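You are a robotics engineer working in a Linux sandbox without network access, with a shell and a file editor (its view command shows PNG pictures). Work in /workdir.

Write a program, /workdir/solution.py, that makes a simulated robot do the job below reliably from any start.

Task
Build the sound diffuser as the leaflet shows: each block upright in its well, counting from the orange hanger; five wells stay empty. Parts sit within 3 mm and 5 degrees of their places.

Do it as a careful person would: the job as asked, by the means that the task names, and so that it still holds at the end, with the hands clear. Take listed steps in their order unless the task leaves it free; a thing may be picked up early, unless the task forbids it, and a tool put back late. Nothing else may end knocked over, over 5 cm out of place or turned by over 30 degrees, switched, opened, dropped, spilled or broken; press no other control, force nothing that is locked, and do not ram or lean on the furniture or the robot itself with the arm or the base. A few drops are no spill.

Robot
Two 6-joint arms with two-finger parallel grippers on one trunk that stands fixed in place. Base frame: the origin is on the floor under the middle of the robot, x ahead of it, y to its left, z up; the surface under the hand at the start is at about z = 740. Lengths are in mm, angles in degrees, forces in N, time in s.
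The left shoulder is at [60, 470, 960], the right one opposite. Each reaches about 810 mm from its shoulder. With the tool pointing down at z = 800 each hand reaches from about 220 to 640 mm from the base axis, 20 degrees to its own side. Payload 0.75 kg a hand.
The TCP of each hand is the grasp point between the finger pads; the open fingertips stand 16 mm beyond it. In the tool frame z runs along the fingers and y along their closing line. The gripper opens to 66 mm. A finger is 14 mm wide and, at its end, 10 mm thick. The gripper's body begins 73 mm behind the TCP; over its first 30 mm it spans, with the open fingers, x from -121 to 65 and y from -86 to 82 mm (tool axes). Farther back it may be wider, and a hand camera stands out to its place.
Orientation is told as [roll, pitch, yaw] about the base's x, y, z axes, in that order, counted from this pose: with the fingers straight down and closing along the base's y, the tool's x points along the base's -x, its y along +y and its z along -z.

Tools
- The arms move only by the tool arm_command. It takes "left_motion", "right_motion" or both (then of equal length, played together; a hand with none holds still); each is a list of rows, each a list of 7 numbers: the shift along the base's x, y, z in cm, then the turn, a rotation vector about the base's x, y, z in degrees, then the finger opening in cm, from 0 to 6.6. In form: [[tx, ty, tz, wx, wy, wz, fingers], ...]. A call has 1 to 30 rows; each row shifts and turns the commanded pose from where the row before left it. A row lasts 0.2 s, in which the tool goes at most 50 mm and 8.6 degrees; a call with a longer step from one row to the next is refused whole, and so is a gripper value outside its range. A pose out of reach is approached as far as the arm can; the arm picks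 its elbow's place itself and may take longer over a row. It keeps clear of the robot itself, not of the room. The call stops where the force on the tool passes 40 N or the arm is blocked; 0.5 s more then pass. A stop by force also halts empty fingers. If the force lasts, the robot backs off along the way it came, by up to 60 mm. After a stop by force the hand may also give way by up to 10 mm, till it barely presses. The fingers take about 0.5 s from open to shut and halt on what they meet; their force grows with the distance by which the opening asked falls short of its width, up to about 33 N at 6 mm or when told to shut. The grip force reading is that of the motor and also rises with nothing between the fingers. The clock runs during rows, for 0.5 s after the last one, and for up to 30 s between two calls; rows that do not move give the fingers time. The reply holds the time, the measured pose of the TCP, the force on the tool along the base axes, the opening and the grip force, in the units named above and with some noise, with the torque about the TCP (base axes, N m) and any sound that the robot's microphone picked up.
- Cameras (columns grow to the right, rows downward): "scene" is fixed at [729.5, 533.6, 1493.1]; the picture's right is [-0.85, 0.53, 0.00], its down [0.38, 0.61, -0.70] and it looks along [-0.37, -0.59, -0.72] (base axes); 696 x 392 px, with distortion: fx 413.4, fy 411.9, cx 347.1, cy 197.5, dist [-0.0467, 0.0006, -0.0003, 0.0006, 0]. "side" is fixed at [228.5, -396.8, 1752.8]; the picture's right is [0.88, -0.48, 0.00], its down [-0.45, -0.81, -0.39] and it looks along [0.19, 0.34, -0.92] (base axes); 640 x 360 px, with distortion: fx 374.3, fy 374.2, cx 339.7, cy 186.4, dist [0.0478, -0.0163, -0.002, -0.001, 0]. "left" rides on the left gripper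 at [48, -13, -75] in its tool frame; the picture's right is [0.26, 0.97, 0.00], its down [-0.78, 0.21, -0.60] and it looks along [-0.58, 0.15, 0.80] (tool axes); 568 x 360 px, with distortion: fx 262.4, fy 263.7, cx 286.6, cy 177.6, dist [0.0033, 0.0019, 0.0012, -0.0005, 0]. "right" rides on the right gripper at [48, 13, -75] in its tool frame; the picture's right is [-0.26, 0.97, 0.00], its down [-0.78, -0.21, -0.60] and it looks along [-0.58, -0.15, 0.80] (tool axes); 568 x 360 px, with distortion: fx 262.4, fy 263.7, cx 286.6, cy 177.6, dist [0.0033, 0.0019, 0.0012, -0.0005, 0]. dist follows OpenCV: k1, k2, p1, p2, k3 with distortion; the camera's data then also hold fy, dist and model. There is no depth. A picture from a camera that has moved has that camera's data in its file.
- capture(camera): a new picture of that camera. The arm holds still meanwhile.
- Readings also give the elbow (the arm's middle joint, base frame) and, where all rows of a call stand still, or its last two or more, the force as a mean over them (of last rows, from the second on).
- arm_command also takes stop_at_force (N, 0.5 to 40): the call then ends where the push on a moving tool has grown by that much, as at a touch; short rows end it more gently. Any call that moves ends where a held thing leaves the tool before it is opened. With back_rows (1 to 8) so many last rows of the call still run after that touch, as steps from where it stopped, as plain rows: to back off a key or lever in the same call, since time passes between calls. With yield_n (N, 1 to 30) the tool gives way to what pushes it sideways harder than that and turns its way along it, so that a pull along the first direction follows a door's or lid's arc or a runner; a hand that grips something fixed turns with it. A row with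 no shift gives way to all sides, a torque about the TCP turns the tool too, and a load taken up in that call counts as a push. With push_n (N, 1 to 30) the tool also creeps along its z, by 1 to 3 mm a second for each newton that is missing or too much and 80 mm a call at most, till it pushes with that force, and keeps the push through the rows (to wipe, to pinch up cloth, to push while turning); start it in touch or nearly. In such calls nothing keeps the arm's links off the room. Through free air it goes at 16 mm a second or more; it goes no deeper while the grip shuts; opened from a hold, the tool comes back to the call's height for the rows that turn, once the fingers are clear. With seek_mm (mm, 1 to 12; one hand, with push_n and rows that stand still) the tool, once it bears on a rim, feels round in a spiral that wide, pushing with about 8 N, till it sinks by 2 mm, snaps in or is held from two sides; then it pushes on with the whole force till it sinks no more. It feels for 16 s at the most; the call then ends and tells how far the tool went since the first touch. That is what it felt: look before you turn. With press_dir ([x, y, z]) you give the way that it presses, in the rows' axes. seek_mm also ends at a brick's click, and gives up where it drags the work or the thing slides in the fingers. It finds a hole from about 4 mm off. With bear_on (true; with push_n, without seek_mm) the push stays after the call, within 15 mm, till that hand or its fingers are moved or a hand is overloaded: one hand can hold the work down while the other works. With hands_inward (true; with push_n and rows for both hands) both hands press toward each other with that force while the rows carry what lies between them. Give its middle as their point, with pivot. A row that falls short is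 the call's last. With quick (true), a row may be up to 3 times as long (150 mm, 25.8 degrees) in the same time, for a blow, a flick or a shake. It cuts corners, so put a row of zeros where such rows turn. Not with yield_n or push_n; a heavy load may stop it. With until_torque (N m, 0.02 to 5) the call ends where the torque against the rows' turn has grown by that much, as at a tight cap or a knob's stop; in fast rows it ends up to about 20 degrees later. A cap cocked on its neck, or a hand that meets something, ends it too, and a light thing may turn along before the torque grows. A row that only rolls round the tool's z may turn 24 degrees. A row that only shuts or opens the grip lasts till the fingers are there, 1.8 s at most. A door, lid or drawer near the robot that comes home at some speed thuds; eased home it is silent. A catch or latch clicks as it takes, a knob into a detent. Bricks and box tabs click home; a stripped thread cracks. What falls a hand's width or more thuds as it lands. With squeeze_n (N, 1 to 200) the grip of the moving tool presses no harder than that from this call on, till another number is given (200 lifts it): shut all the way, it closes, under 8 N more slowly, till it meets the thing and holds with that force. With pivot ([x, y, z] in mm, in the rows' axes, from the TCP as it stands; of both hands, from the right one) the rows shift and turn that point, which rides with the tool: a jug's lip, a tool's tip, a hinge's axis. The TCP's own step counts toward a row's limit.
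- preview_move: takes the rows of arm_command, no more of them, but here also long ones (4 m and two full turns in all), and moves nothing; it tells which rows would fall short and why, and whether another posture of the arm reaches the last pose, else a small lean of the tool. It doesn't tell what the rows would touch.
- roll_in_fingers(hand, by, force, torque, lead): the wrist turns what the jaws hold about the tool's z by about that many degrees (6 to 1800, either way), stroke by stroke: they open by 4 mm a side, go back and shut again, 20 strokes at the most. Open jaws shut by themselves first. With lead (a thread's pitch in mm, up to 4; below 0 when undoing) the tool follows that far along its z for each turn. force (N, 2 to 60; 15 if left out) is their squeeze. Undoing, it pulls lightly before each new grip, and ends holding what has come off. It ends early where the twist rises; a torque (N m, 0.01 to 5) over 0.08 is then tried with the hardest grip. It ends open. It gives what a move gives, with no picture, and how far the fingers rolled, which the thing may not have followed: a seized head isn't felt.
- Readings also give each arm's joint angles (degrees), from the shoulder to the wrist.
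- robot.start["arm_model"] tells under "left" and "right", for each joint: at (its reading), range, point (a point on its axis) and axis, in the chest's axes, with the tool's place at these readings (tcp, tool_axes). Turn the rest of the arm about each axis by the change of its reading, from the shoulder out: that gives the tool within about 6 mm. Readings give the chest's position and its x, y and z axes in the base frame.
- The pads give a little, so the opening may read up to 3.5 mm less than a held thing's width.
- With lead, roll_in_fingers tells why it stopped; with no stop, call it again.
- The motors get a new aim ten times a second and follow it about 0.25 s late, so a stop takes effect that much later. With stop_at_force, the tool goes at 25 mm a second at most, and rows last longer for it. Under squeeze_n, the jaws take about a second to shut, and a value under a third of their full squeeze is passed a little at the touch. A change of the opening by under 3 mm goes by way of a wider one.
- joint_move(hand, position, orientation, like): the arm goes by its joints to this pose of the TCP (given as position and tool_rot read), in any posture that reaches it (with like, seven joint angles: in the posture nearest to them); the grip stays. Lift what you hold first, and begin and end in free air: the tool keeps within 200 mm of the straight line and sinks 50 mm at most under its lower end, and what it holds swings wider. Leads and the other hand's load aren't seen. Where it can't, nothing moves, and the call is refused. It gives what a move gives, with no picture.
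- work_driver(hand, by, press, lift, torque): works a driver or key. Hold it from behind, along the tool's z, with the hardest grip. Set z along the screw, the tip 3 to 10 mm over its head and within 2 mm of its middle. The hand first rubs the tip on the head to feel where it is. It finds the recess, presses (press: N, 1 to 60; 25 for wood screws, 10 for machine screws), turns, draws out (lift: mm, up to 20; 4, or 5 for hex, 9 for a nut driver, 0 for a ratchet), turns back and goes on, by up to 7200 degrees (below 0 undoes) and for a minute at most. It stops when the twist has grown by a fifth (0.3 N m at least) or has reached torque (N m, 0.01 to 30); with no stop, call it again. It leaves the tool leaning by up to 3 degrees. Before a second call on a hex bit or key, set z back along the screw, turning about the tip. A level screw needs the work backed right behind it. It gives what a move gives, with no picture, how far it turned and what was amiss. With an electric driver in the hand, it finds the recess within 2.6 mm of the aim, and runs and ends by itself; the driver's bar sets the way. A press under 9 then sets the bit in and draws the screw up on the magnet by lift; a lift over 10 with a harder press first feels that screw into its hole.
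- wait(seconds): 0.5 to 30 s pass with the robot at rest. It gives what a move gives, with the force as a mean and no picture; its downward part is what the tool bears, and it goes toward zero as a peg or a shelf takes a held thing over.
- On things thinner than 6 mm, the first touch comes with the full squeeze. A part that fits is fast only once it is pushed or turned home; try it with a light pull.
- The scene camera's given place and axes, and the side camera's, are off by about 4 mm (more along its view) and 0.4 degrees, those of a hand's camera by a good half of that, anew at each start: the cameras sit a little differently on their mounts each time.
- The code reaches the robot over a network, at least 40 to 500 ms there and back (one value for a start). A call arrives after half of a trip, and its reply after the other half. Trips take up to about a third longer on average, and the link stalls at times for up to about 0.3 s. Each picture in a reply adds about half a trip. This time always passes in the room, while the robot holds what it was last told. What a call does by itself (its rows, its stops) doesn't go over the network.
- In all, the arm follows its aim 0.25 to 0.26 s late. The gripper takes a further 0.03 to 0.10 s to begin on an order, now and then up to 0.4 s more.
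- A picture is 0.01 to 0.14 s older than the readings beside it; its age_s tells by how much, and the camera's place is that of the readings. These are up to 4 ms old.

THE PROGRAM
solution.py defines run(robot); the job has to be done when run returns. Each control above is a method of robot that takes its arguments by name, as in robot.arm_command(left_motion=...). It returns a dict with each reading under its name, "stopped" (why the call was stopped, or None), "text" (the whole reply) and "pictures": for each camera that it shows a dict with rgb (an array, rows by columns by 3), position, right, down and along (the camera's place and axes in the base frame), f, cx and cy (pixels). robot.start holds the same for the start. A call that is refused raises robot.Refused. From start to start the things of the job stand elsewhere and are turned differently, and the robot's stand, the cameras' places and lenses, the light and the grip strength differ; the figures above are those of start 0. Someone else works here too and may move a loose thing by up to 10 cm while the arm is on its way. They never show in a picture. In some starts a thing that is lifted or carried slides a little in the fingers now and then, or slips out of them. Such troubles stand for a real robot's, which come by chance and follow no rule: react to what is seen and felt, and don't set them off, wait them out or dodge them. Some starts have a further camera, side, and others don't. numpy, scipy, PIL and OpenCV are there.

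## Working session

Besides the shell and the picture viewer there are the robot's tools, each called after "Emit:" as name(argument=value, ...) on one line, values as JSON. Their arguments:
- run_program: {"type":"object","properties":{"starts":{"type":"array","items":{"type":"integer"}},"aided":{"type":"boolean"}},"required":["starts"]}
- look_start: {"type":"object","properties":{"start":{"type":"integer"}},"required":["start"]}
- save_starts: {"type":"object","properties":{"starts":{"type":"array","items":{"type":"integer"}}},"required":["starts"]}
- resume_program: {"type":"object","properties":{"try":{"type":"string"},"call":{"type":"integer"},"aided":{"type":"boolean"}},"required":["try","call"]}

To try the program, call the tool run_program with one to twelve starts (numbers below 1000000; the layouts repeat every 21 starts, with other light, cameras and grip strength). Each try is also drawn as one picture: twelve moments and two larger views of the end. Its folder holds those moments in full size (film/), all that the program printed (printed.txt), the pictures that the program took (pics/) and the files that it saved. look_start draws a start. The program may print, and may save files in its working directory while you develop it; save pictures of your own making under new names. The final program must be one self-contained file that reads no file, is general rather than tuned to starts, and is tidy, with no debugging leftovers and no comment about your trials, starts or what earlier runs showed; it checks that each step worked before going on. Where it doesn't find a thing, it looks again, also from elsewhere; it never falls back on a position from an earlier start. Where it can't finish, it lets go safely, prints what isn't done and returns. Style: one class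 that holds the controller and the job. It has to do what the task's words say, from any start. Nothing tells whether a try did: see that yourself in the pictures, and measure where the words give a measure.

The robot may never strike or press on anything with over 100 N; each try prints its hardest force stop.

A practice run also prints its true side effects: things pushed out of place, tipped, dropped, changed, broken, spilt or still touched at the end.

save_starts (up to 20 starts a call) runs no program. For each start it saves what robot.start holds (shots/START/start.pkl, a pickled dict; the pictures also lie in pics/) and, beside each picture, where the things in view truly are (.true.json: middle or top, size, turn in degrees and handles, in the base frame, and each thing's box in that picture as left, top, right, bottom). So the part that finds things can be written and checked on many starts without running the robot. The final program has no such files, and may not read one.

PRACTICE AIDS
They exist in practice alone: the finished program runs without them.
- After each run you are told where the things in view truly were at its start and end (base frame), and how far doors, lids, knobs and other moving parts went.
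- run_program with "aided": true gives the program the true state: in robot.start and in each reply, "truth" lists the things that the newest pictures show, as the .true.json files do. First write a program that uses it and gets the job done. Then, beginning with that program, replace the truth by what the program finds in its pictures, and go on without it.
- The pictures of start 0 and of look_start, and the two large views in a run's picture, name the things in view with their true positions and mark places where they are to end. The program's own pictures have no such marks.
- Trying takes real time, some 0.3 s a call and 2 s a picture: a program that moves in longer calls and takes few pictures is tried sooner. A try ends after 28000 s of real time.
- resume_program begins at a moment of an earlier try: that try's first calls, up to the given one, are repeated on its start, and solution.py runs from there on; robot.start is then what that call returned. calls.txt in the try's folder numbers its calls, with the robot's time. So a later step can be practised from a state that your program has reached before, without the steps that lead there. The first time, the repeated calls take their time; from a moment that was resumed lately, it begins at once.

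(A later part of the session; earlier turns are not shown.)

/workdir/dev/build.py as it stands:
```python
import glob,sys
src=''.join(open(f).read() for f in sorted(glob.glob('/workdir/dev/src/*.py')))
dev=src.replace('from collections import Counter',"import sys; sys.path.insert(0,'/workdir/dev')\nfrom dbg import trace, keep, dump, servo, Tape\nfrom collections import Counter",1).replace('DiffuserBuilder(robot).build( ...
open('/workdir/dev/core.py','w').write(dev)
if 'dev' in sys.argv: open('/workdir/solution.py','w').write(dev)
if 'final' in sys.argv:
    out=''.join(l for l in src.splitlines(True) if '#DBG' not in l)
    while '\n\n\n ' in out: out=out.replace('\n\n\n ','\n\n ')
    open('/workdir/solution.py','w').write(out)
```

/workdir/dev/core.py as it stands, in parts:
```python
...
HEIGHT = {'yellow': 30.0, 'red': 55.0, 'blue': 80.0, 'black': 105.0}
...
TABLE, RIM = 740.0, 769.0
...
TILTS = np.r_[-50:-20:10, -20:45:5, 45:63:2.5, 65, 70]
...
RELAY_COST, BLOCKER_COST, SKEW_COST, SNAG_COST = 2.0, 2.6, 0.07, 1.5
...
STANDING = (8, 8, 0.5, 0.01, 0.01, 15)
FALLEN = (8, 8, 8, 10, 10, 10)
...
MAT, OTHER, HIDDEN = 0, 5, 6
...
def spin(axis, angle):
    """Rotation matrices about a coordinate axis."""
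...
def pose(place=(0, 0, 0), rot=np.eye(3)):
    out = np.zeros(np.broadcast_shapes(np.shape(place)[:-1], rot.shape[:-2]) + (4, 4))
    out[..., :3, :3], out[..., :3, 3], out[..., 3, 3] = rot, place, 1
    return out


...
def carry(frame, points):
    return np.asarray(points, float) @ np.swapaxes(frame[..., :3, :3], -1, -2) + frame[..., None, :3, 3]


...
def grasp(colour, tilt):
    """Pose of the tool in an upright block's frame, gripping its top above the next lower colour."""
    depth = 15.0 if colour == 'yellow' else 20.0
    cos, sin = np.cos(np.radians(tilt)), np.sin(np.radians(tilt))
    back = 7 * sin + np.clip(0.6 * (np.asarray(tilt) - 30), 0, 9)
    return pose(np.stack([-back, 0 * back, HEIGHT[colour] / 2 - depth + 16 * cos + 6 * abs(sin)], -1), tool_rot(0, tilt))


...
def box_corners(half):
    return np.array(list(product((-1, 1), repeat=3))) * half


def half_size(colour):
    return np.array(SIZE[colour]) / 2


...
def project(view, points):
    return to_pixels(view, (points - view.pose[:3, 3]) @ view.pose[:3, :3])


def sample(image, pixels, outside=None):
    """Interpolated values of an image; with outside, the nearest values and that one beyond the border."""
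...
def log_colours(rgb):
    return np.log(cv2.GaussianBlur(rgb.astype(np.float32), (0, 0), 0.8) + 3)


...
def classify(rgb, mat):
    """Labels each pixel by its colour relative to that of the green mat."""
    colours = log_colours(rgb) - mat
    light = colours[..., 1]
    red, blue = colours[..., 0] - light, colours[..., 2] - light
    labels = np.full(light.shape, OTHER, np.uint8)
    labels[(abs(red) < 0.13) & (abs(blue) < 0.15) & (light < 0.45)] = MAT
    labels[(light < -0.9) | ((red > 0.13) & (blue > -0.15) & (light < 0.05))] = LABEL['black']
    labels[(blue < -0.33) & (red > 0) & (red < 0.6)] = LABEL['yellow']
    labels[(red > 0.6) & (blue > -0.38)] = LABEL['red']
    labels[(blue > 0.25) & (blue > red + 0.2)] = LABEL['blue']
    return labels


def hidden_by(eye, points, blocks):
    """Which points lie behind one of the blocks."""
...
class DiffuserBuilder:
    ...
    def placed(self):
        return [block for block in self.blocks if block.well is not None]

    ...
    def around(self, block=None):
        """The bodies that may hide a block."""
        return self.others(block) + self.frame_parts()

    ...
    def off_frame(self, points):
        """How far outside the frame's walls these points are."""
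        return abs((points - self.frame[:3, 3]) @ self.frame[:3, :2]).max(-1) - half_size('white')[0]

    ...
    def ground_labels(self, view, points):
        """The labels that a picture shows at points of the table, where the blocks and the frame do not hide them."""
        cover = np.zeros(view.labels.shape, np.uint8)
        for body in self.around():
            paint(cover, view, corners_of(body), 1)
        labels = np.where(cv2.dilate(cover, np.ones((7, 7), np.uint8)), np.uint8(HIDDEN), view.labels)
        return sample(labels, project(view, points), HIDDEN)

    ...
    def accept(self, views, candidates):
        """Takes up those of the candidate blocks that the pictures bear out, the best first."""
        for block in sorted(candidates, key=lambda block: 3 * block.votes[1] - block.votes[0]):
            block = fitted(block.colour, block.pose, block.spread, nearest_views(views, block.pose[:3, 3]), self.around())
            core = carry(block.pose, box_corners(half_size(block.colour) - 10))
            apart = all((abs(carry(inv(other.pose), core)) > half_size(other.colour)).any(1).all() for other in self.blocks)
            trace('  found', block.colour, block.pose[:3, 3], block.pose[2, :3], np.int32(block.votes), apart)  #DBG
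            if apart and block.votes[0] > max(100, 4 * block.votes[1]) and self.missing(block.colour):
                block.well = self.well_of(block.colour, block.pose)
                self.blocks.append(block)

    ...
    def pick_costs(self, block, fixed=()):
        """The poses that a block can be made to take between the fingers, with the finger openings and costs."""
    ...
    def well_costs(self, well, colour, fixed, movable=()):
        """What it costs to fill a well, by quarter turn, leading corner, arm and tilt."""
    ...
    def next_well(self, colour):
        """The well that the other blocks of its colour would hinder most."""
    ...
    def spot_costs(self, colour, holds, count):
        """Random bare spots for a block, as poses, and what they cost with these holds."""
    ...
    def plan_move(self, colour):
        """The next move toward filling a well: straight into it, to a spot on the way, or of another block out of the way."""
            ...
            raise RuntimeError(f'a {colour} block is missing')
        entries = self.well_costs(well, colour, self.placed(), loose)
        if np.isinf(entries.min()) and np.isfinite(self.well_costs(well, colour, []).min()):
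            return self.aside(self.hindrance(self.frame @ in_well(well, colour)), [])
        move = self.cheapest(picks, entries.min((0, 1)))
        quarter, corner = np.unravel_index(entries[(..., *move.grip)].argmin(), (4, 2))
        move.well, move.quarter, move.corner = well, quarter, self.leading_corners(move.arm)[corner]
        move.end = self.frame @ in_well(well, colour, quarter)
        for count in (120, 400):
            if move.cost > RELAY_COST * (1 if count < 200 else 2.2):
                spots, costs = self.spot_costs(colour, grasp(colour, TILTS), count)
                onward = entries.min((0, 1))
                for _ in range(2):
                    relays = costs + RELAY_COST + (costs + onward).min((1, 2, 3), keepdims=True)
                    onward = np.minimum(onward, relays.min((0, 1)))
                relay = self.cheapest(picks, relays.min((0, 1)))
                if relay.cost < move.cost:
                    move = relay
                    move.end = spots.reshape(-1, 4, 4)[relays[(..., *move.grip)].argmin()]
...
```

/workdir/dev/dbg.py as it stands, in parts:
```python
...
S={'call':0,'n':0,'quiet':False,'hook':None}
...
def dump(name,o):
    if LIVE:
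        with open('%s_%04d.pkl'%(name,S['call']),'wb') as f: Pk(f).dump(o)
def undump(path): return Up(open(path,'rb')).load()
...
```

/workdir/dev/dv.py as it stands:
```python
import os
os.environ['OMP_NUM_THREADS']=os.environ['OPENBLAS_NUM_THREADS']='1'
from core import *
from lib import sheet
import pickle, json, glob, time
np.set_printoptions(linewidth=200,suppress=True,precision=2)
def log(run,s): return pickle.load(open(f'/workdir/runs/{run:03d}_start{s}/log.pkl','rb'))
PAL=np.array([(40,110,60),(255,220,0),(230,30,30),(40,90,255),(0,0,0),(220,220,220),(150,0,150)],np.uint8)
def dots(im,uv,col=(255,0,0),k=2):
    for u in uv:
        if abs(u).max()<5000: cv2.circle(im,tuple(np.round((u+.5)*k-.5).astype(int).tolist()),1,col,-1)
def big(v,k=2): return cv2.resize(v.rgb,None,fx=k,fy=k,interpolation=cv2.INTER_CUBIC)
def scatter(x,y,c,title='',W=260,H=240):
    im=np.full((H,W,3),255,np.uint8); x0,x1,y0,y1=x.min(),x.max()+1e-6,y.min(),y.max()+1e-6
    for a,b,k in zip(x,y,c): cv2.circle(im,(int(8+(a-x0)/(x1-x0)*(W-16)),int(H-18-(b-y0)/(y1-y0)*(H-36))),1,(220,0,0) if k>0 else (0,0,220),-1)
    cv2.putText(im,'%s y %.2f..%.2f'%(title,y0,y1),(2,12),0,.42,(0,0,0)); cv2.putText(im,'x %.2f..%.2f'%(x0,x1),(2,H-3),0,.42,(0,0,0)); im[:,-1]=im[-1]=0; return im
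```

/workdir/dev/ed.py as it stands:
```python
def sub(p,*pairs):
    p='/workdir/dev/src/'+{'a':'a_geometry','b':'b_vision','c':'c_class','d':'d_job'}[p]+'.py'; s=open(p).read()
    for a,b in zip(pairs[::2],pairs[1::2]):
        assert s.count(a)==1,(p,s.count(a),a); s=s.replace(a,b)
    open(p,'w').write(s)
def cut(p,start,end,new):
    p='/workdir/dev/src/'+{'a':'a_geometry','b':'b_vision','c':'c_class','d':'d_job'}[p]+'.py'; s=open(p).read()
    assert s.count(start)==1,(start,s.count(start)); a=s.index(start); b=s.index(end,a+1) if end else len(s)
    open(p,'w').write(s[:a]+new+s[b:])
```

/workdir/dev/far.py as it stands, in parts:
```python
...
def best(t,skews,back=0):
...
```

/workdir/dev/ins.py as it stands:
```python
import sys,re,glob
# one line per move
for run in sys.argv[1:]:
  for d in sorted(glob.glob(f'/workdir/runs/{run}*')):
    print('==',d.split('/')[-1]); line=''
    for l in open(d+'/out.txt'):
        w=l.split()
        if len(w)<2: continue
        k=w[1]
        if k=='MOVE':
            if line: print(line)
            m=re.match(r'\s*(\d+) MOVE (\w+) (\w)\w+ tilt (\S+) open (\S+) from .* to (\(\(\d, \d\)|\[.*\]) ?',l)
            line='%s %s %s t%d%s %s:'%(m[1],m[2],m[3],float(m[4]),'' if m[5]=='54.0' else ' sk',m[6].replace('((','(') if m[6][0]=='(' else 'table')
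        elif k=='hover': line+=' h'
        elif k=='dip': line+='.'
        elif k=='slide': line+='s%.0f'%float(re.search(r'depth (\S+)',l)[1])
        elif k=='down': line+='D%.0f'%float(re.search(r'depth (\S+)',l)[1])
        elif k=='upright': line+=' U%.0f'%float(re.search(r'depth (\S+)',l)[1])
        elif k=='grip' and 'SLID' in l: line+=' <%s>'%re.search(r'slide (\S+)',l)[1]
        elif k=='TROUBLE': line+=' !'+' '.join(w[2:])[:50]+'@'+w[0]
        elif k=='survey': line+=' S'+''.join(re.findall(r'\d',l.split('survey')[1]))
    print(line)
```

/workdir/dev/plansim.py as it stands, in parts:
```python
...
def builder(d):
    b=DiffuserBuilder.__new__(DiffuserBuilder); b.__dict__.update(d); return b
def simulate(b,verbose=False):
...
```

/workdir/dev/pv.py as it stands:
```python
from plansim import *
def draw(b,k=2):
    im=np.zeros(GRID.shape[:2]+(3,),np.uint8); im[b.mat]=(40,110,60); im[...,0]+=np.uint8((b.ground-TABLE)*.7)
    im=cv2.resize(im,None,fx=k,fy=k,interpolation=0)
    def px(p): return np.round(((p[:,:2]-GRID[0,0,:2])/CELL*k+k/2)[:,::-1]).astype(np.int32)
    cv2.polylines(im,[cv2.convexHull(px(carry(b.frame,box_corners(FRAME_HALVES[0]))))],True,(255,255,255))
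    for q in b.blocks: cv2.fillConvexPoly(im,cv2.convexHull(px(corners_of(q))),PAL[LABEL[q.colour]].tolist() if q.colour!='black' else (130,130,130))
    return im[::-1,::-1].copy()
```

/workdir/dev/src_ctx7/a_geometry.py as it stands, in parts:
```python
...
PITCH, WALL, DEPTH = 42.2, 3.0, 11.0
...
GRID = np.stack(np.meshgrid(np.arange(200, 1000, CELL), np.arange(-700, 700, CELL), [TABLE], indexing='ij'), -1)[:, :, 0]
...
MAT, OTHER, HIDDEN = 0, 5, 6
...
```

View /workdir/dev/z.png

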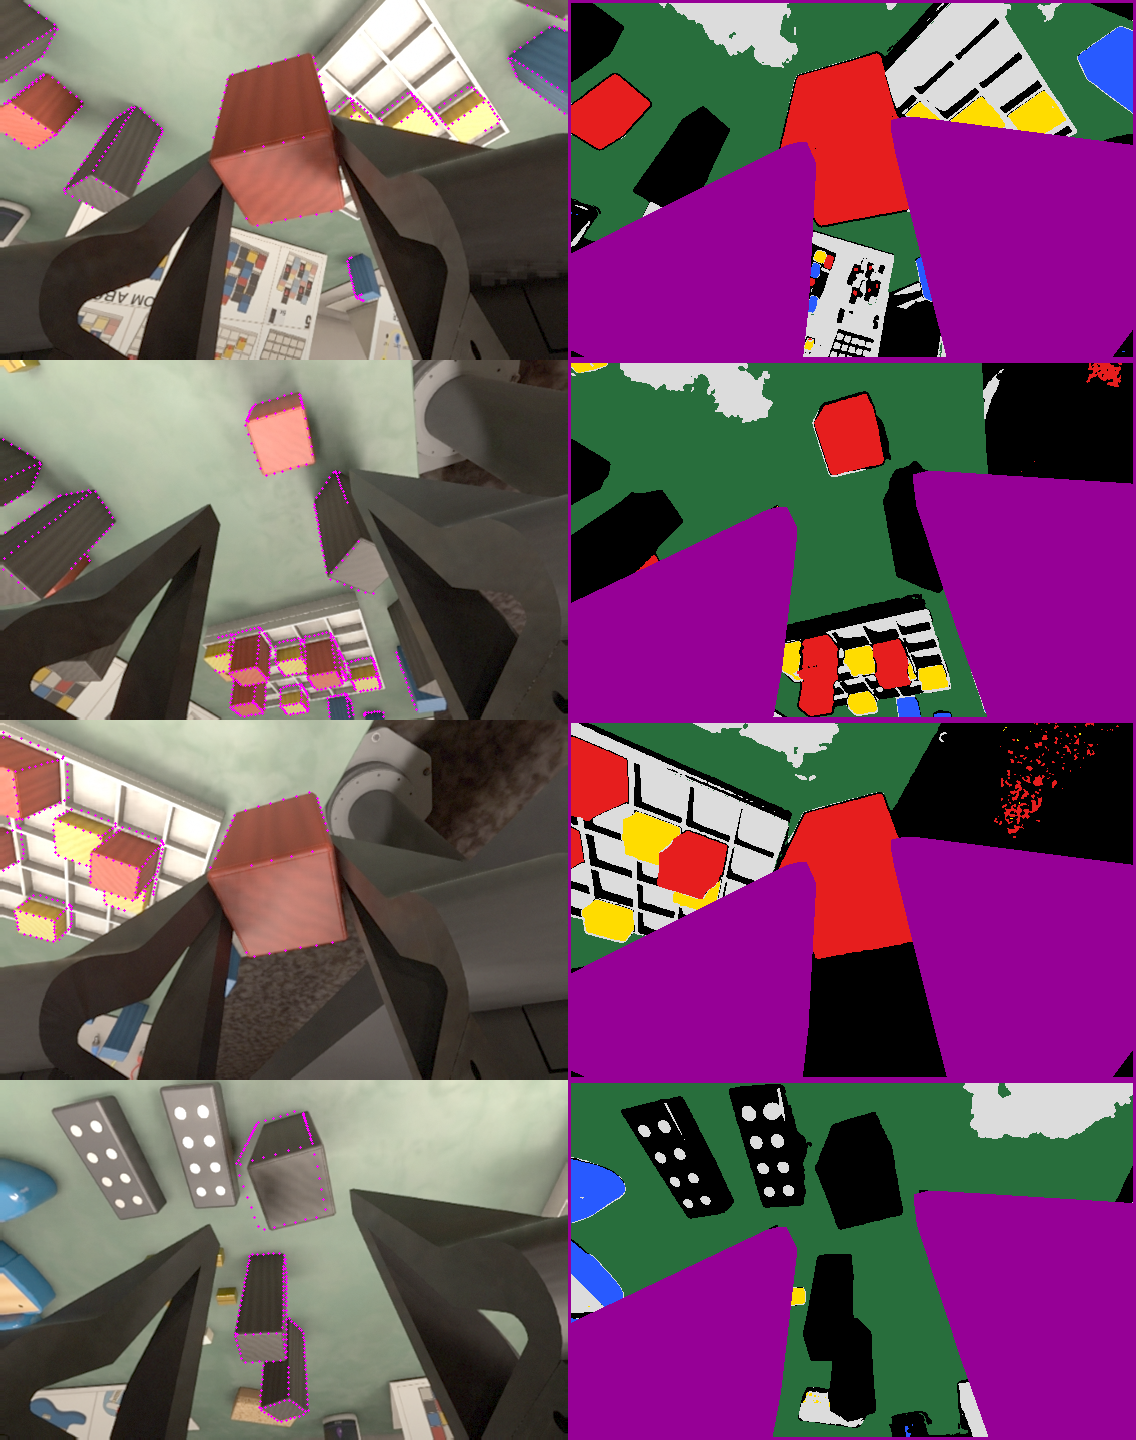

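```bash
cd /workdir/dev; cat > br.py <<'E'
from pv import *
import dbg; dbg.S['quiet']=True
for run in sorted(glob.glob('../runs/02[12]_*')):
    fs=sorted(glob.glob(run+'/survey_*.pkl'))
    if not fs: continue
    d,V=undump(fs[0]); b=builder(d)
    out=''
    for name in ('left','right'):
        mat=np.median(np.concatenate(b.mat_colours[name]),0)
        M,W=[],[]
        for v in V:
            if v.name!=name: continue
            c=log_colours(v.rgb)-mat; f=np.dstack([c[...,1],c[...,0]-c[...,1],c[...,2]-c[...,1]]).astype(np.float32)
            P=GRID[(b.room>20)&(b.off_frame(GRID)>30)]; lab=b.ground_labels(v,P); ok=(lab!=HIDDEN)&((P-v.pose[:3,3])@v.pose[:3,2]>30)
            M.append(sample(f,project(v,P[ok]))) if ok.any() else 0
            P=carry(b.frame,[(i*PITCH+u,j*PITCH+w,-DEPTH) for i in range(-2,3) for j in range(-2,3) for u in (-8,0,8) for w in (-8,0,8)])
            ok=(sample(v.labels,project(v,P),HIDDEN)!=HIDDEN)&~hidden_by(v.pose[:3,3],P,b.blocks)&((P-v.pose[:3,3])@v.pose[:3,2]>30)
            W.append(sample(f,project(v,P[ok]))) if ok.any() else 0
        M,W=np.concatenate(M),np.concatenate(W); B=M[M[:,0]>.4]; D=W[W[:,0]<.75]
        out+=' | mat L99.9 %.2f bright %.3f %s  white L1 %.2f L50 %.2f dim %s'%(np.percentile(M[:,0],99.9),len(B)/len(M),np.percentile(B[:,1:],[5,95],axis=0).T.round(2).ravel() if len(B)>20 else '',np.percentile(W[:,0],1),np.median(W[:,0]),np.percentile(D[:,1:],[2,50],axis=0).T.round(2).ravel() if len(D)>20 else '')
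    print(run[-2:],out,flush=True)
E
python br.py
```

```text
22  | mat L99.9 0.74 bright 0.004 [0.11 0.19 0.08 0.11]  white L1 0.13 L50 0.69 dim [0.15 0.19 0.1  0.12] | mat L99.9 0.25 bright 0.000 [0.17 0.21 0.1  0.13]  white L1 0.11 L50 0.75 dim [0.17 0.2  0.11 0.13]
23  | mat L99.9 0.26 bright 0.000   white L1 0.29 L50 0.66 dim [0.18 0.2  0.1  0.12] | mat L99.9 0.83 bright 0.008 [0.15 0.21 0.08 0.12]  white L1 0.20 L50 0.80 dim [0.16 0.2  0.08 0.12]
24  | mat L99.9 0.27 bright 0.000 [0.11 0.19 0.03 0.11]  white L1 0.29 L50 0.68 dim [0.17 0.2  0.1  0.12] | mat L99.9 0.66 bright 0.002 [0.16 0.2  0.1  0.13]  white L1 0.24 L50 0.76 dim [0.16 0.2  0.11 0.13]
25  | mat L99.9 0.79 bright 0.006 [0.13 0.22 0.06 0.12]  white L1 0.16 L50 0.75 dim [0.17 0.2  0.09 0.12] | mat L99.9 0.26 bright 0.000 [0.14 0.19 0.07 0.13]  white L1 0.35 L50 0.79 dim [0.17 0.2  0.11 0.12]
26  | mat L99.9 0.34 bright 0.001 [0.17 0.21 0.08 0.1 ]  white L1 0.42 L50 0.71 dim [0.19 0.2  0.09 0.11] | mat L99.9 0.33 bright 0.001 [0.17 0.22 0.09 0.11]  white L1 0.14 L50 0.76 dim [0.19 0.21 0.09 0.12]
27  | mat L99.9 0.42 bright 0.001 [0.15 0.21 0.02 0.1 ]  white L1 0.29 L50 0.69 dim [0.19 0.2  0.09 0.11] | mat L99.9 0.31 bright 0.001 [0.18 0.22 0.09 0.11]  white L1 0.13 L50 0.78 dim [0.2  0.21 0.09 0.12]
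28  | mat L99.9 0.63 bright 0.002 [0.12 0.18 0.07 0.12]  white L1 0.21 L50 0.62 dim [0.1  0.17 0.1  0.12] | mat L99.9 0.32 bright 0.000   white L1 0.16 L50 0.77 dim [0.15 0.19 0.11 0.13]
30  | mat L99.9 0.71 bright 0.003 [0.17 0.21 0.09 0.11]  white L1 0.33 L50 0.67 dim [0.18 0.2  0.1  0.12] | mat L99.9 0.70 bright 0.001 [0.16 0.24 0.08 0.12]  white L1 0.12 L50 0.77 dim [0.19 0.21 0.1  0.12]
29  | mat L99.9 0.57 bright 0.001 [0.12 0.22 0.02 0.1 ]  white L1 0.30 L50 0.73 dim [0.19 0.2  0.1  0.11] | mat L99.9 0.25 bright 0.000 [0.15 0.21 0.05 0.11]  white L1 0.04 L50 0.74 dim [0.19 0.21 0.09 0.12]
31  | mat L99.9 0.32 bright 0.000   white L1 0.29 L50 0.68 dim [0.18 0.19 0.09 0.11] | mat L99.9 0.79 bright 0.007 [0.16 0.22 0.08 0.13]  white L1 0.12 L50 0.76 dim [0.19 0.21 0.09 0.12]
32  | mat L99.9 0.67 bright 0.002 [ 0.14  0.37 -0.14  0.12]  white L1 0.18 L50 0.69 dim [0.15 0.18 0.1  0.12] | mat L99.9 0.72 bright 0.003 [0.14 0.19 0.1  0.14]  white L1 0.31 L50 0.73 dim [0.15 0.18 0.11 0.13]
34  | mat L99.9 0.63 bright 0.002 [0.18 0.22 0.08 0.11]  white L1 0.31 L50 0.71 dim [0.2  0.2  0.1  0.11] | mat L99.9 0.33 bright 0.001 [0.14 0.21 0.09 0.17]  white L1 0.28 L50 0.80 dim [0.2  0.21 0.09 0.11]
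35  | mat L99.9 0.82 bright 0.005 [0.18 0.23 0.01 0.1 ]  white L1 0.33 L50 0.71 dim [0.2  0.21 0.09 0.11] | mat L99.9 0.32 bright 0.000 [0.17 0.3  0.08 0.13]  white L1 0.29 L50 0.87 dim [0.18 0.21 0.07 0.11]
36  | mat L99.9 0.74 bright 0.004 [0.15 0.19 0.08 0.11]  white L1 0.18 L50 0.72 dim [0.16 0.19 0.1  0.12] | mat L99.9 0.23 bright 0.000   white L1 0.19 L50 0.74 dim [0.16 0.19 0.12 0.13]
37  | mat L99.9 0.81 bright 0.003 [0.16 0.22 0.07 0.12]  white L1 0.21 L50 0.67 dim [0.19 0.2  0.1  0.12] | mat L99.9 0.36 bright 0.000 [0.14 0.21 0.04 0.12]  white L1 0.33 L50 0.87 dim [0.19 0.21 0.08 0.12]
38  | mat L99.9 0.27 bright 0.001 [ 0.17  0.33 -0.07  0.1 ]  white L1 0.22 L50 0.73 dim [0.2  0.21 0.09 0.11] | mat L99.9 0.30 bright 0.001 [0.17 0.23 0.07 0.11]  white L1 0.25 L50 0.76 dim [0.2  0.21 0.09 0.12]
39  | mat L99.9 0.27 bright 0.000 [0.15 0.21 0.03 0.1 ]  white L1 0.18 L50 0.67 dim [0.19 0.2  0.09 0.11] | mat L99.9 0.26 bright 0.000   white L1 0.18 L50 0.72 dim [0.2  0.21 0.09 0.11]
40  | mat L99.9 0.76 bright 0.003 [0.12 0.22 0.01 0.11]  white L1 0.27 L50 0.73 dim [0.18 0.2  0.1  0.12] | mat L99.9 0.27 bright 0.001 [0.13 0.2  0.06 0.11]  white L1 0.21 L50 0.80 dim [0.18 0.2  0.1  0.12]
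41  | mat L99.9 0.31 bright 0.000   white L1 0.25 L50 0.69 dim [0.14 0.17 0.11 0.13] | mat L99.9 0.50 bright 0.022 [-0.02  0.05 -0.01  0.04]  white L1 0.31 L50 0.75 dim [0.11 0.15 0.11 0.14]
54  | mat L99.9 0.85 bright 0.004 [0.17 0.21 0.07 0.11]  white L1 0.25 L50 0.68 dim [0.19 0.2  0.1  0.12] | mat L99.9 0.25 bright 0.000   white L1 0.23 L50 0.78 dim [0.19 0.21 0.09 0.12]
```

```bash
cd /workdir/dev; python - <<'E'
from ed import *
sub('b',"    labels[(abs(red) < 0.13) & (abs(blue) < 0.15) & (light < 0.45)] = MAT\n","    labels[(abs(red) < 0.13) & (abs(blue) < 0.15) & (light < np.where(np.hypot(red, blue) < 0.08, 0.7, 0.45))] = MAT\n")
E
python build.py; cat plansim.py; sed -n '/ 532 MOVE/,/ 672 MOVE/p' ../runs/022_start29/out.txt | grep -v "inspect\|outline\|found [yr]\|found black" | cut -c1-170; ls ../runs/022_start29/*.pkl; grep "found blue" ../runs/022_start54/out.txt | awk '{ if ($(NF-2)+0>60 || substr($(NF-2),2)+0>60) print}' | sed -n 1,200p | grep -v "\[-\?0. *-\?0. *1. *\]" | cut -c1-120 | head -40
```

```text
from dv import *
from dbg import undump
import core
def builder(d):
    b=DiffuserBuilder.__new__(DiffuserBuilder); b.__dict__.update(d); return b
def simulate(b,verbose=False):
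    t0=time.process_time(); n=0; tilts=[0]; aside=0
    while True:
        colour=next((c for c in HEIGHT if b.open_wells(c)),None)
        if colour is None or n>70: break
        try: m=b.plan_move(colour)
        except RuntimeError as e: print('   FAIL',e,len(b.placed())); break
        n+=1; tilts.append(m.tilt); aside+=m.block.colour!=colour
        if verbose: print(m.block.colour,m.arm.name,m.tilt,m.start[:2,3].round(),round(heading(m.start)),(m.well,m.corner) if m.well else m.end[:2,3].round(),round(heading(m.end)),'%.1f'%m.cost)
        m.block.pose=m.end; m.block.well=m.well
    return 'moves %d aside %d tilts %d..%d cpu %.0f'%(n,aside,min(tilts),max(tilts),time.process_time()-t0)
if __name__=='__main__':
  for s in map(int,sys.argv[1:]):
    b,L=pickle.load(open(f'cal7_{s}.pkl','rb')); V=[v for v in L['views'] if v.name in SIDE]
    b.mat=None; b.blocks=[]; t0=time.process_time(); import dbg; dbg.S['quiet']=True; b.map_table(V); b.find_blocks(V); print(s,len(b.blocks),time.process_time()-t0)
    print(simulate(b,len(sys.argv)==2))
 532 MOVE blue right tilt 45.0 open 54.0 from [668. -75.] 53 to ((4, 3), array([-1,  1])) 1 cost 0.9
 532   hold 0 [8.7]
 536   strangers 0 0 71
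 538   confirm [-0.7 -0.3  0.2  0.  -0.  -0.3] 53 59 1.00
 539    settle [0.9 0.6 3.2] [ 0.1 -0.3  0.3] F [-1.3 -0.1  3. ]
 540    settle [0.7 0.  1.2] [-0.1 -0.2  0.2] F [-4.  -1.8  2.8]
 542   gripped 37.2 lies [-0.2  0.7 -0.6  0.3  0.1  0.1] fit [ 0.7 -0.4 -0.1 -0.2 -0.4  0.1] 56 58
 543 TEXT arm_command stopped in row 9 (right hand): the held thing left the tool; the commanded pose is now the measured one | ["right joints allow a turn about the tool
 543 TROUBLE the right arm fell short: stopped in row 9 (right hand): the held thing left the tool; the commanded pose is now the measured one
 549   frame [-0.4  0.5  0.2] 52 53 [0.2 0.1 0.1]
 602   found blue [655.  -88.5 780.1] [ 0. -0.  1.] [361   1] True
 602   found blue [ 388.9 -563.9  778.8] [-0.  0.  1.] [133  59] True
 602   found blue [ 388.5 -560.1  778.8] [-0.  0.  1.] [139  65] True
 602   found blue [ 412.5 -706.9  780.1] [-0.  0.  1.] [12 26] True
 602   found blue [ 440.  -658.6  779.9] [ 0. -0.  1.] [30 38] True
 602   found blue [ 397.6 -658.6  779.9] [-0. -0.  1.] [28 47] True
 602   found blue [ 390.5 -614.3  779.8] [-0.  0.  1.] [58 69] True
 602   found blue [ 390.3 -587.   779.8] [0. 0. 1.] [87 52] True
 602 survey [5, 5, 5, 5]
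 602 MOVE blue right tilt 40.0 open 54.0 from [655. -88.] 54 to ((4, 3), array([-1,  1])) 1 cost 0.8
 602   hold 0 [7.3]
 606   strangers 0 0 242
 608   confirm [-0.6 -0.3 -0.1  0.  -0.   0.3] 58 63 1.00
 609    settle [0.3 1.6 2.8] [ 0.4 -0.2 -0.1] F [-11.9  -5.7   3.6]
 612   gripped 37.1 lies [ 2.  -1.5  2.3 -0.1 -0.8 -0.1] fit [ 0.7  0.1 -0.4  0.1 -0.4  0.2] 49 54
 613 TEXT arm_command stopped in row 9 (right hand): the held thing left the tool; the commanded pose is now the measured one | ["right joints allow a turn about the tool
 613 TROUBLE the right arm fell short: stopped in row 9 (right hand): the held thing left the tool; the commanded pose is now the measured one
 619   frame [-0.1  0.  -0.1] 48 49 [0.2 0.1 0.1]
 672   found blue [ 389.  -556.   779.4] [-0.  0.  1.] [76 44] True
 672   found blue [ 388.9 -593.2  780.1] [ 0. -0.  1.] [64 42] True
 672   found blue [ 386.9 -598.3  779.8] [-0. -0.  1.] [61 44] True
 672   found blue [ 443.3 -669.8  779.9] [ 0. -0.  1.] [38 41] True
 672   found blue [ 400.  -634.3  779.8] [-0.  0.  1.] [20 49] True
 672   found blue [ 560.1 -692.8  780.1] [0. 0. 1.] [57 62] True
 672   found blue [ 409.3 -638.   780.5] [0. 0. 1.] [15 52] True
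 672   found blue [ 408.1 -642.3  780.4] [-0.  0.  1.] [13 50] True
 672   found blue [611.8 -63.1 780.1] [-0.7  0.5  0.5] [533   2] True
 672   found blue [611.8 -63.1 780.1] [-0.7  0.4  0.5] [0 0] False
 672   found blue [611.8 -63.  780.1] [-0.7  0.5  0.5] [0 0] False
 672   found blue [611.8 -63.  780.1] [-0.7  0.5  0.5] [0 0] False
 672   found blue [611.7 -63.1 780.3] [-0.7  0.5  0.5] [0 0] False
 672   found blue [ 599.7 -671.9  761.2] [-1.  -0.   0.1] [186  65] True
 672   found blue [ 586.7 -666.6  764.9] [-1.  -0.1  0.1] [164  64] True
 672   found blue [ 586.9 -642.6  779.6] [-0.6 -0.3  0.7] [164  63] True
 672   found blue [ 550.8 -687.9  777.3] [-0.9  0.4 -0.1] [94 53] True
 672 survey [5, 5, 5, 5]
 672 MOVE yellow right tilt -20.0 open 54.0 from [556. -60.] -179 to [ 504. -288.] 92 cost 1.5
../runs/022_start29/inspect_0567.pkl
../runs/022_start29/inspect_0637.pkl
../runs/022_start29/inspect_0757.pkl
../runs/022_start29/inspect_0902.pkl
../runs/022_start29/inspect_0962.pkl
../runs/022_start29/inspect_1021.pkl
../runs/022_start29/servo.pkl
../runs/022_start29/survey_0094.pkl
../runs/022_start29/survey_0602.pkl
../runs/022_start29/survey_0672.pkl
../runs/022_start29/survey_0792.pkl
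../runs/022_start29/survey_0938.pkl
../runs/022_start29/survey_0997.pkl
../runs/022_start29/survey_1056.pkl
  94   found blue [543.2 203.6 778.9] [ 0. -0.  1.] [517   1] True
  94   found blue [688.9  91.  778.9] [ 0. -0.  1.] [500   8] True
 162   found blue [688.7  91.1 779. ] [ 0. -0.  1.] [485   4] True
 162   found blue [ 438.4 -663.5  762.4] [-1.   0.1  0. ] [78 12] True
 162   found blue [ 543.7 -689.4  776.3] [-0.9  0.4 -0.1] [118  53] True
 162   found blue [ 546.  -698.4  773.8] [-0.9 -0.4 -0.2] [106  55] True
 196   found blue [ 595.  -674.1  760.6] [-1. -0.  0.] [87 24] True
 196   found blue [ 593.  -670.3  763.1] [-1.   0.1  0.1] [86 24] True
 196   found blue [ 380.3 -574.9  776.3] [ 0.2 -0.1  1. ] [86 13] True
 196   found blue [ 597.1 -676.1  758.6] [-1.  -0.2  0. ] [86 29] True
 196   found blue [ 380.1 -578.   777.5] [ 0.2 -0.1  1. ] [71 15] True
 231   found blue [ 595.7 -674.2  759.8] [-1.  -0.1  0. ] [155  58] True
 231   found blue [ 596.1 -669.2  760.2] [-1.  -0.1 -0. ] [178  60] True
 231   found blue [ 596.1 -670.5  760. ] [-1.  -0.1  0. ] [174  58] True
 231   found blue [ 596.1 -670.2  760. ] [-1.  -0.1  0. ] [175  58] True
 779   found blue [ 385.7 -555.1  779.8] [ 0. -0.  1.] [80 86] True
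 779   found blue [ 596.3 -678.5  759.1] [-1. -0.  0.] [79 25] True
 779   found blue [ 381.1 -595.2  768.3] [-0.9 -0.2  0.3] [94 31] True
 779   found blue [ 380.8 -598.5  766.2] [-0.9 -0.2  0.3] [91 31] True
 779   found blue [ 377.7 -618.3  764.9] [-1.   0.   0.2] [85 30] True
 779   found blue [ 595.3 -664.8  762.8] [-1.   0.1  0.1] [85 34] True
 813   found blue [ 601.  -662.6  751.5] [-0.8  0.   0.6] [142  62] True
 847   found blue [ 579.7 -670.7  771.7] [-0.9 -0.2 -0.2] [81 60] True
 847   found blue [ 579.4 -667.8  784.1] [-0.8  0.6  0.3] [62 71] True
 847   found blue [ 582.8 -666.   782.1] [-0.8  0.5  0.4] [72 68] True
 847   found blue [ 587.1 -691.9  765.4] [-1.   0.2  0.1] [75 67] True
 907   found blue [ 594.3 -685.3  758.2] [-1.  -0.1 -0. ] [109  56] True
 907   found blue [ 590.1 -671.1  772.8] [-0.7  0.7  0.1] [108  57] True
 907   found blue [ 590.6 -685.7  763.2] [-1.   0.2  0. ] [100  56] True
 907   found blue [ 582.7 -696.2  760.8] [-1.  -0.1 -0. ] [91 79] True
 942   found blue [ 439.4 -662.4  761.9] [-1.   0.1  0. ] [72 11] True
 942   found blue [ 537.1 -674.4  787.2] [-1.  -0.1 -0.1] [89 30] True
 977   found blue [ 593.4 -688.3  758.6] [-1.  -0.1 -0. ] [106  58] True
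 977   found blue [ 593.3 -689.4  758.6] [-1.  -0.1 -0. ] [105  58] True
 977   found blue [ 578.1 -668.4  770. ] [-1.  -0.3 -0.2] [79 65] True
 977   found blue [ 566.4 -702.7  768.2] [-0.9  0.5  0. ] [77 66] True
1036   found blue [ 384.  -592.6  779.9] [ 0. -0.  1.] [62 41] True
1036   found blue [ 589.3 -670.3  772.6] [-0.8  0.6  0.1] [121  49] True
1036   found blue [ 590.7 -675.2  768.2] [-0.9  0.4  0.1] [116  51] True
1036   found blue [ 585.9 -645.5  775. ] [ 0.2 -0.6  0.8] [158  40] True
```

```bash
cd /workdir/dev; cat > votes.py <<'E'
import glob,re,numpy as np
T,F=[],[]
for f in glob.glob('../runs/02[12]_*/out.txt'):
    for l in open(f):
        if ' found ' in l and 'True' in l:
            g=re.findall(r'\[([^\]]*)\]',l); p,z,v=[np.array(x.split(),float) for x in g]
            if v[0]>max(100,4*v[1]): (F if p[1]<-530 else T).append((*v,z[2],*p[:2]))
T,F=np.array(T),np.array(F); np.set_printoptions(suppress=True,precision=2)
print(len(T)); print(T[np.argsort(-T[:,1]/T[:,0])[:25]]); print(T[np.argsort(T[:,0])[:8]]); print(F); print(T[:,3:].min(0),T[:,3:].max(0))
E
python votes.py
cat > fall.py <<'E'
# crude model of where a dropped block comes to rest; makes planner test cases
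from plansim import *
import dbg,copy; dbg.S['quiet']=True
def overlap(a,ha,B):
    ax=[*a[:3,:3].T]; best=[]
    for b in B:
        hb=half_size(b.colour); bx=[*b.pose[:3,:3].T]; A=np.array(ax+bx+[np.cross(u,v) for u in ax for v in bx]); n=np.linalg.norm(A,axis=1); A=A[n>1e-3]/n[n>1e-3,None]
        if (abs(A@(a[:3,3]-b.pose[:3,3]))-abs(A@a[:3,:3])@ha-abs(A@b.pose[:3,:3])@hb).max()<-.3: best.append(b)
    return best
def drop(b,k,rng):
    h=half_size(k.colour); L=2*h[2]; o=k.pose[:2,3]; B=b.around(k)
    for _ in range(50):
        phi=rng.uniform(0,360); u=spin(2,phi)[:2,0]; d=abs(rng.normal(L/2+10,25)); yaw=phi+rng.normal(0,35)
        if rng.random()<.2: P=lambda d,t=0: pose((*(o+u*d*.4),TABLE+L/2),spin(2,yaw))
        else:
            def P(d,t=0):
                p=pose((*(o+u*d),0),spin(2,yaw)@spin(1,90-t)); p[2,3]=TABLE-carry(p,box_corners(h))[:,2].min(); return p
        hit=overlap(P(d),h,B)
        if hit and rng.random()<.5 and L>50 and all(x.colour in('white','orange') or x.well for x in hit):
            for t in np.arange(2,60,2.):
                if not overlap(P(d,t),h,B): return P(d,t),'lean'
        while d>-30 and overlap(P(d),h,B): d-=2
        if not overlap(P(d),h,B): return P(d),'touch' if hit else 'free'
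if __name__=='__main__':
    part=int(sys.argv[1]); rng=np.random.default_rng(part); C=[]
    for run in sorted(glob.glob('../runs/02[12]_*'))[part::2]:
        d,V=undump(sorted(glob.glob(run+'/survey_*.pkl'))[0]); b=builder(d)
        if len(b.blocks)<20: continue
        for a in b.arms.values(): a.sightings=[]
        b.mat_colours=None
        while True:
            c=next(filter(b.open_wells,HEIGHT),None)
            if c is None: break
            m=b.plan_move(c); was=m.block.pose
            for _ in range(2):
                p,kind=drop(b,m.block,rng); m.block.pose=p; m.block.spread=STANDING if p[2,2]>.999 else FALLEN
                C.append((run[-2:],kind,b.blocks.index(m.block),pickle.dumps({**vars(b),'robot':None}))); m.block.pose=was; m.block.spread=STANDING
            m.block.pose=m.end; m.block.well=m.well
        print(run,len(C),flush=True)
    import gzip; pickle.dump(C,gzip.open(f'/tmp/falls{part}.pkl.gz','wb',1))
E
(timeout 560 python fall.py 0 > o1.txt 2>&1 &) ; timeout 560 python fall.py 1 > o2.txt 2>&1; sleep 15; cat o1.txt o2.txt
```

```text
648
[[ 533.   111.     1.   406.8  253.2]
 [ 341.    66.     1.   328.7    2.7]
 [ 377.    69.     1.   315.3  -33.4]
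 [ 403.    70.     1.   305.3  -61.5]
 [ 406.    66.     1.   352.5   16.1]
 [ 589.    94.     1.   306.7  -88.5]
 [ 440.    63.     1.   434.9  297.4]
 [ 495.    68.     1.   584.8  223.9]
 [ 503.    68.     1.   352.8 -368.7]
 [ 453.    60.     1.   353.    16.3]
 [ 589.    77.     1.   310.5  -90.1]
 [ 364.    45.     1.   322.1 -106. ]
 [ 283.    34.     1.   399.8 -172.9]
 [ 358.    40.     1.   304.8   60.7]
 [ 477.    52.     1.   310.5  -90.3]
 [ 416.    44.     1.   321.7 -106.1]
 [ 548.    57.     1.   437.3  322.1]
 [ 367.    38.     1.   555.9  288.1]
 [ 361.    37.     1.   314.5 -372.7]
 [ 414.    42.     1.   389.9 -418.8]
 [ 530.    52.     1.   371.9  248.9]
 [ 768.    75.     1.   400.2 -173. ]
 [ 312.    30.     1.   358.4 -454.1]
 [ 601.    56.     1.   431.5 -264.5]
 [ 507.    47.     1.   344.9 -278.1]]
[[ 158.     0.     1.   751.9 -317. ]
 [ 165.     0.     1.   751.4 -316.3]
 [ 173.     1.     1.   539.3 -126.1]
 [ 175.     3.     1.   414.2 -145. ]
 [ 189.     0.     1.   721.1  327.7]
 [ 198.     0.     1.   731.3 -290.4]
 [ 199.    13.     1.   798.4 -342.6]
 [ 210.     1.     1.   746.5  312.5]]
[[ 126.    21.     1.   389.6 -568.3]
 [ 143.    28.     0.   603.5 -675.2]
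 [ 143.    26.     0.   603.5 -676. ]
 [ 136.    29.     0.1  599.5 -667. ]
 [ 110.    19.     1.   381.  -575.2]
 [ 107.    17.     1.   379.3 -571. ]
 [ 118.    28.     1.   383.1 -557.4]]
[ 300.9 -480.5] [798.4 425.4]
Traceback (most recent call last):
  File "/workdir/dev/fall.py", line 37, in <module>
    C.append((run[-2:],kind,b.blocks.index(m.block),pickle.dumps({**vars(b),'robot':None}))); m.block.pose=was; m.block.spread=STANDING
                            ~~~~~~~~~~~~~~^^^^^^^^^
ValueError: The truth value of an array with more than one element is ambiguous. Use a.any() or a.all()
Traceback (most recent call last):
  File "/workdir/dev/fall.py", line 37, in <module>
    C.append((run[-2:],kind,b.blocks.index(m.block),pickle.dumps({**vars(b),'robot':None}))); m.block.pose=was; m.block.spread=STANDING
                            ~~~~~~~~~~~~~~^^^^^^^^^
ValueError: The truth value of an array with more than one element is ambiguous. Use a.any() or a.all()
```

```bash
cd /workdir/dev; python - <<'E'
from ed import *
sub('c',"block.votes[0] > max(100, 4 * block.votes[1])","block.votes[0] > 100 + 3 * block.votes[1]")
E
python build.py; sed -i 's/b.blocks.index(m.block)/[x is m.block for x in b.blocks].index(True)/' fall.py
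(timeout 560 python fall.py 0 > o1.txt 2>&1 &) ; timeout 560 python fall.py 1 > o2.txt 2>&1; sleep 15; cat o1.txt o2.txt; ls -la /tmp/falls*
```

```text
Traceback (most recent call last):
  File "/workdir/dev/fall.py", line 34, in <module>
    m=b.plan_move(c); was=m.block.pose
  File "/workdir/dev/core.py", line 1246, in plan_move
    return self.unblocked(move, [])
           ~~~~~~~~~~~~~~^^^^^^^^^^
  File "/workdir/dev/core.py", line 1262, in unblocked
    raise RuntimeError(f'no arm can move the {move.block.colour} block')
RuntimeError: no arm can move the yellow blockls: cannot access '/tmp/falls*': No such file or directory
```

```bash
cd /workdir/dev; cat > z.py <<'E'
from plansim import *
import dbg; dbg.S['quiet']=True
for run in ('021_start22','021_start23'):
    d,V=undump(sorted(glob.glob(f'../runs/{run}/survey_*.pkl'))[0]); b=builder(d)
    print([(k.colour,k.pose[:2,3].round().tolist()) for k in b.blocks])
    print(simulate(b,True))
E
timeout 300 python z.py
```

```text
[('black', [448.0, -166.0]), ('blue', [343.0, 329.0]), ('red', [377.0, -175.0]), ('blue', [569.0, 227.0]), ('black', [653.0, 12.0]), ('yellow', [434.0, 270.0]), ('black', [348.0, -277.0]), ('blue', [674.0, 147.0]), ('blue', [554.0, 294.0]), ('yellow', [319.0, 127.0]), ('red', [494.0, -278.0]), ('red', [539.0, -126.0]), ('red', [650.0, -362.0]), ('red', [568.0, -195.0]), ('black', [652.0, -222.0]), ('yellow', [301.0, -34.0]), ('blue', [623.0, 306.0]), ('yellow', [693.0, 228.0]), ('yellow', [721.0, 328.0]), ('black', [731.0, -290.0])]
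yellow right 25.0 [301. -34.] 98 ((0, 4), array([-1,  1])) 90 0.7
yellow left 30.0 [434. 270.] 51 ((2, 3), array([-1, -1])) -90 0.7
yellow left 10.0 [319. 127.] 14 ((1, 0), array([-1, -1])) 0 0.2
blue left 15.0 [623. 306.] 39 [428. 320.] -17 0.3
yellow left 35.0 [721. 328.] 3 ((3, 2), array([1, 1])) 0 0.5
blue left 10.0 [569. 227.] -47 [484. 272.] -39 0.3
yellow left 30.0 [693. 228.] -6 ((4, 1), array([1, 1])) 0 0.7
red left 45.0 [ 377. -175.] -76 ((0, 2), array([1, 1])) 0 0.6
red right 15.0 [ 650. -362.] 52 ((3, 3), array([-1,  1])) 90 0.2
red right 20.0 [ 494. -278.] 21 ((1, 4), array([-1,  1])) 0 0.2
red right 52.5 [ 568. -195.] 90 ((2, 1), array([ 1, -1])) 0 1.3
red right 10.0 [ 539. -126.] 53 [324.  12.] -5 2.3
red left 5.0 [324.  12.] -5 ((4, 0), array([1, 1])) -90 0.0
blue left 40.0 [674. 147.] -5 ((1, 2), array([-1, -1])) 0 0.5
blue left 25.0 [484. 272.] -39 ((0, 0), array([1, 1])) 0 0.2
blue left 40.0 [554. 294.] 73 ((2, 4), array([-1, -1])) -90 0.8
blue left 5.0 [428. 320.] -17 ((3, 1), array([-1, -1])) 0 0.1
blue left 15.0 [343. 329.] -48 ((4, 3), array([-1, -1])) -90 0.2
black right 50.0 [653.  12.] 36 [ 500. -260.] 94 1.4
black right 45.0 [ 652. -222.] 53 ((0, 3), array([ 1, -1])) 0 0.6
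black right 5.0 [ 348. -277.] -35 ((3, 4), array([-1,  1])) 0 0.3
black right 45.0 [ 731. -290.] -22 ((1, 1), array([-1,  1])) 90 1.5
black right 15.0 [ 500. -260.] 94 ((4, 2), array([-1,  1])) 90 0.1
black right 0.0 [ 448. -166.] 62 [324. -52.] 47 2.2
black left 15.0 [324. -52.] -43 ((2, 0), array([1, 1])) 0 0.2
moves 25 aside 2 tilts 0..52 cpu 30
[('black', [458.0, -343.0]), ('black', [341.0, -305.0]), ('blue', [372.0, 138.0]), ('blue', [548.0, 48.0]), ('black', [570.0, -480.0]), ('yellow', [426.0, 44.0]), ('blue', [350.0, 40.0]), ('blue', [651.0, -99.0]), ('red', [549.0, -369.0]), ('yellow', [448.0, 127.0]), ('red', [603.0, -314.0]), ('yellow', [569.0, 125.0]), ('black', [654.0, -249.0]), ('blue', [308.0, -119.0]), ('red', [431.0, -410.0]), ('yellow', [584.0, 195.0]), ('black', [358.0, -454.0]), ('red', [668.0, -356.0]), ('red', [305.0, -32.0]), ('yellow', [644.0, 32.0])]
yellow right 40.0 [426.  44.] 98 ((1, 0), array([ 1, -1])) 0 0.8
yellow left 5.0 [448. 127.] 17 [436.  32.] -17 2.7
yellow right 20.0 [436.  32.] 73 ((0, 4), array([-1,  1])) 0 0.5
yellow left 25.0 [584. 195.] -108 ((4, 1), array([1, 1])) -90 0.8
yellow left 20.0 [569. 125.] -55 [436.  16.] -91 2.6
yellow right 20.0 [436.  16.] 89 ((3, 2), array([-1,  1])) 90 0.4
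blue left 30.0 [548.  48.] -3 [444.  20.] -14 0.9
   FAIL no arm can move the yellow block 4
moves 7 aside 1 tilts 0..40 cpu 18
```

```bash
cd /workdir/dev; cat > z.py <<'E'
from plansim import *
import dbg; dbg.S['quiet']=True
d,V=undump(sorted(glob.glob(f'../runs/021_start23/survey_*.pkl'))[0]); b=builder(d)
print(simulate(b,False)); print(b.frame[:3,3])
k=[k for k in b.blocks if k.colour=='yellow' and k.well is None][0]
p=b.pick_costs(k); print(p.costs.min(0)); 
e=b.well_costs(b.next_well('yellow'),'yellow',b.placed(),[]); print(b.next_well('yellow'),e.min((0,1)))
s,c=b.spot_costs('yellow',grasp('yellow',TILTS),400); print(np.isfinite(c).sum((0,1)), TILTS)
for i in range(3):
    try: m=b.plan_move('yellow'); print(m.block.colour,m.cost,m.tilt)
    except RuntimeError as e: print(e)
E
timeout 300 python z.py; python ins.py 021_start23 | head -14
```

```text
   FAIL no arm can move the yellow block 4
moves 7 aside 1 tilts 0..40 cpu 16
[ 464. -132.  769.]
[[ inf  inf  inf  inf  inf  inf  inf  inf  inf  inf  inf  inf  inf  inf  inf  inf 4.48 4.43 4.41 3.79 3.78 3.82 3.92  inf  inf  inf]
 [ inf  inf  inf  inf  inf  inf  inf  inf  inf  inf  inf  inf  inf  inf  inf  inf  inf  inf  inf  inf  inf  inf  inf  inf  inf  inf]]
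(2, 3) [[ inf  inf  inf  inf  inf  inf  inf  inf  inf  inf  inf  inf  inf  inf  inf  inf  inf  inf  inf  inf  inf  inf  inf  inf  inf  inf]
 [1.32 0.9  0.61 0.35 0.26 0.2  0.17 0.15 0.16 0.17 0.19 0.21 0.24 0.29 0.42 0.58 0.76 0.86 0.95 1.04 1.14 1.23 1.32 1.42 1.51 1.69]]
[[  0 220 295 370 487 489 476 476 487 503 517 466 472 381 316 260 230 219 209 198 182 167 147   0   0   0]
 [  0   0   2   4   4   4  10   6   5   3   3   4   3   5   3   1   1   0   0   0   0   0   0   0   0   0]] [-50.  -40.  -30.  -20.  -15.  -10.   -5.    0.    5.   10.   15.   20.   25.   30.   35.   40.   45.   47.5  50.   52.5  55.   57.5  60.   62.5  65.   70. ]
yellow 7.382354907688306 52.5
no arm can move the yellow block
blue 0.32367986545012695 25.0
== 021_start23
 S5555
94 yellow r t40 (1, 0): h.s2D3 h.s8 U9
126 yellow l t5 table:
146 yellow r t25 (0, 4): h.s6D9 U10
171 yellow l t25 (4, 1): h..s7 U9
198 yellow l t15 table:
215 yellow r t20 (3, 2): h.s4D8 U10
241 blue r t55 table:
259 yellow l t52 sk table: !the left arm fell short: stopped in row 10 (left h@270 S5555
330 yellow l t45 sk table:
348 yellow r t25 (2, 3): h.s4D8 U10
375 red r t0 (3, 3): <3.3> h.s5D8 U9
400 red r t15 (0, 2): h.s4D11 U11
```

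```bash
cd /workdir/dev; pkill -f fall.py; python - <<'E'
from ed import *
sub('d',"""        for count in (120, 400):
            if move.cost > RELAY_COST * (1 if count < 200 else 2.2):
""","""        for count, bearable in ((120, RELAY_COST), (400, 2.2 * RELAY_COST), (2000, 6 * RELAY_COST)):
            if move.cost > bearable:
""")
E
python build.py
(timeout 570 python fall.py 0 > o1.txt 2>&1 &) ; timeout 560 python fall.py 1 > o2.txt 2>&1; sleep 10; cat o1.txt o2.txt; ls -la /tmp/falls*
```

```text
../runs/021_start22 50
../runs/021_start24 100
../runs/021_start26 148
../runs/021_start28 196
../runs/022_start29 240
../runs/022_start32 288
../runs/022_start35 338
../runs/022_start37 388
../runs/022_start39 434
../runs/021_start23 48
../runs/021_start25 100
../runs/021_start27 152
../runs/021_start30 200
../runs/022_start31 244
../runs/022_start34 294
../runs/022_start36 340
../runs/022_start38 388
../runs/022_start40 434
../runs/022_start54 480
-rw-r--r-- 1 agent agent 44469787 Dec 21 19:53 /tmp/falls0.pkl.gz
-rw-r--r-- 1 agent agent 48986409 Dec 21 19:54 /tmp/falls1.pkl.gz
```

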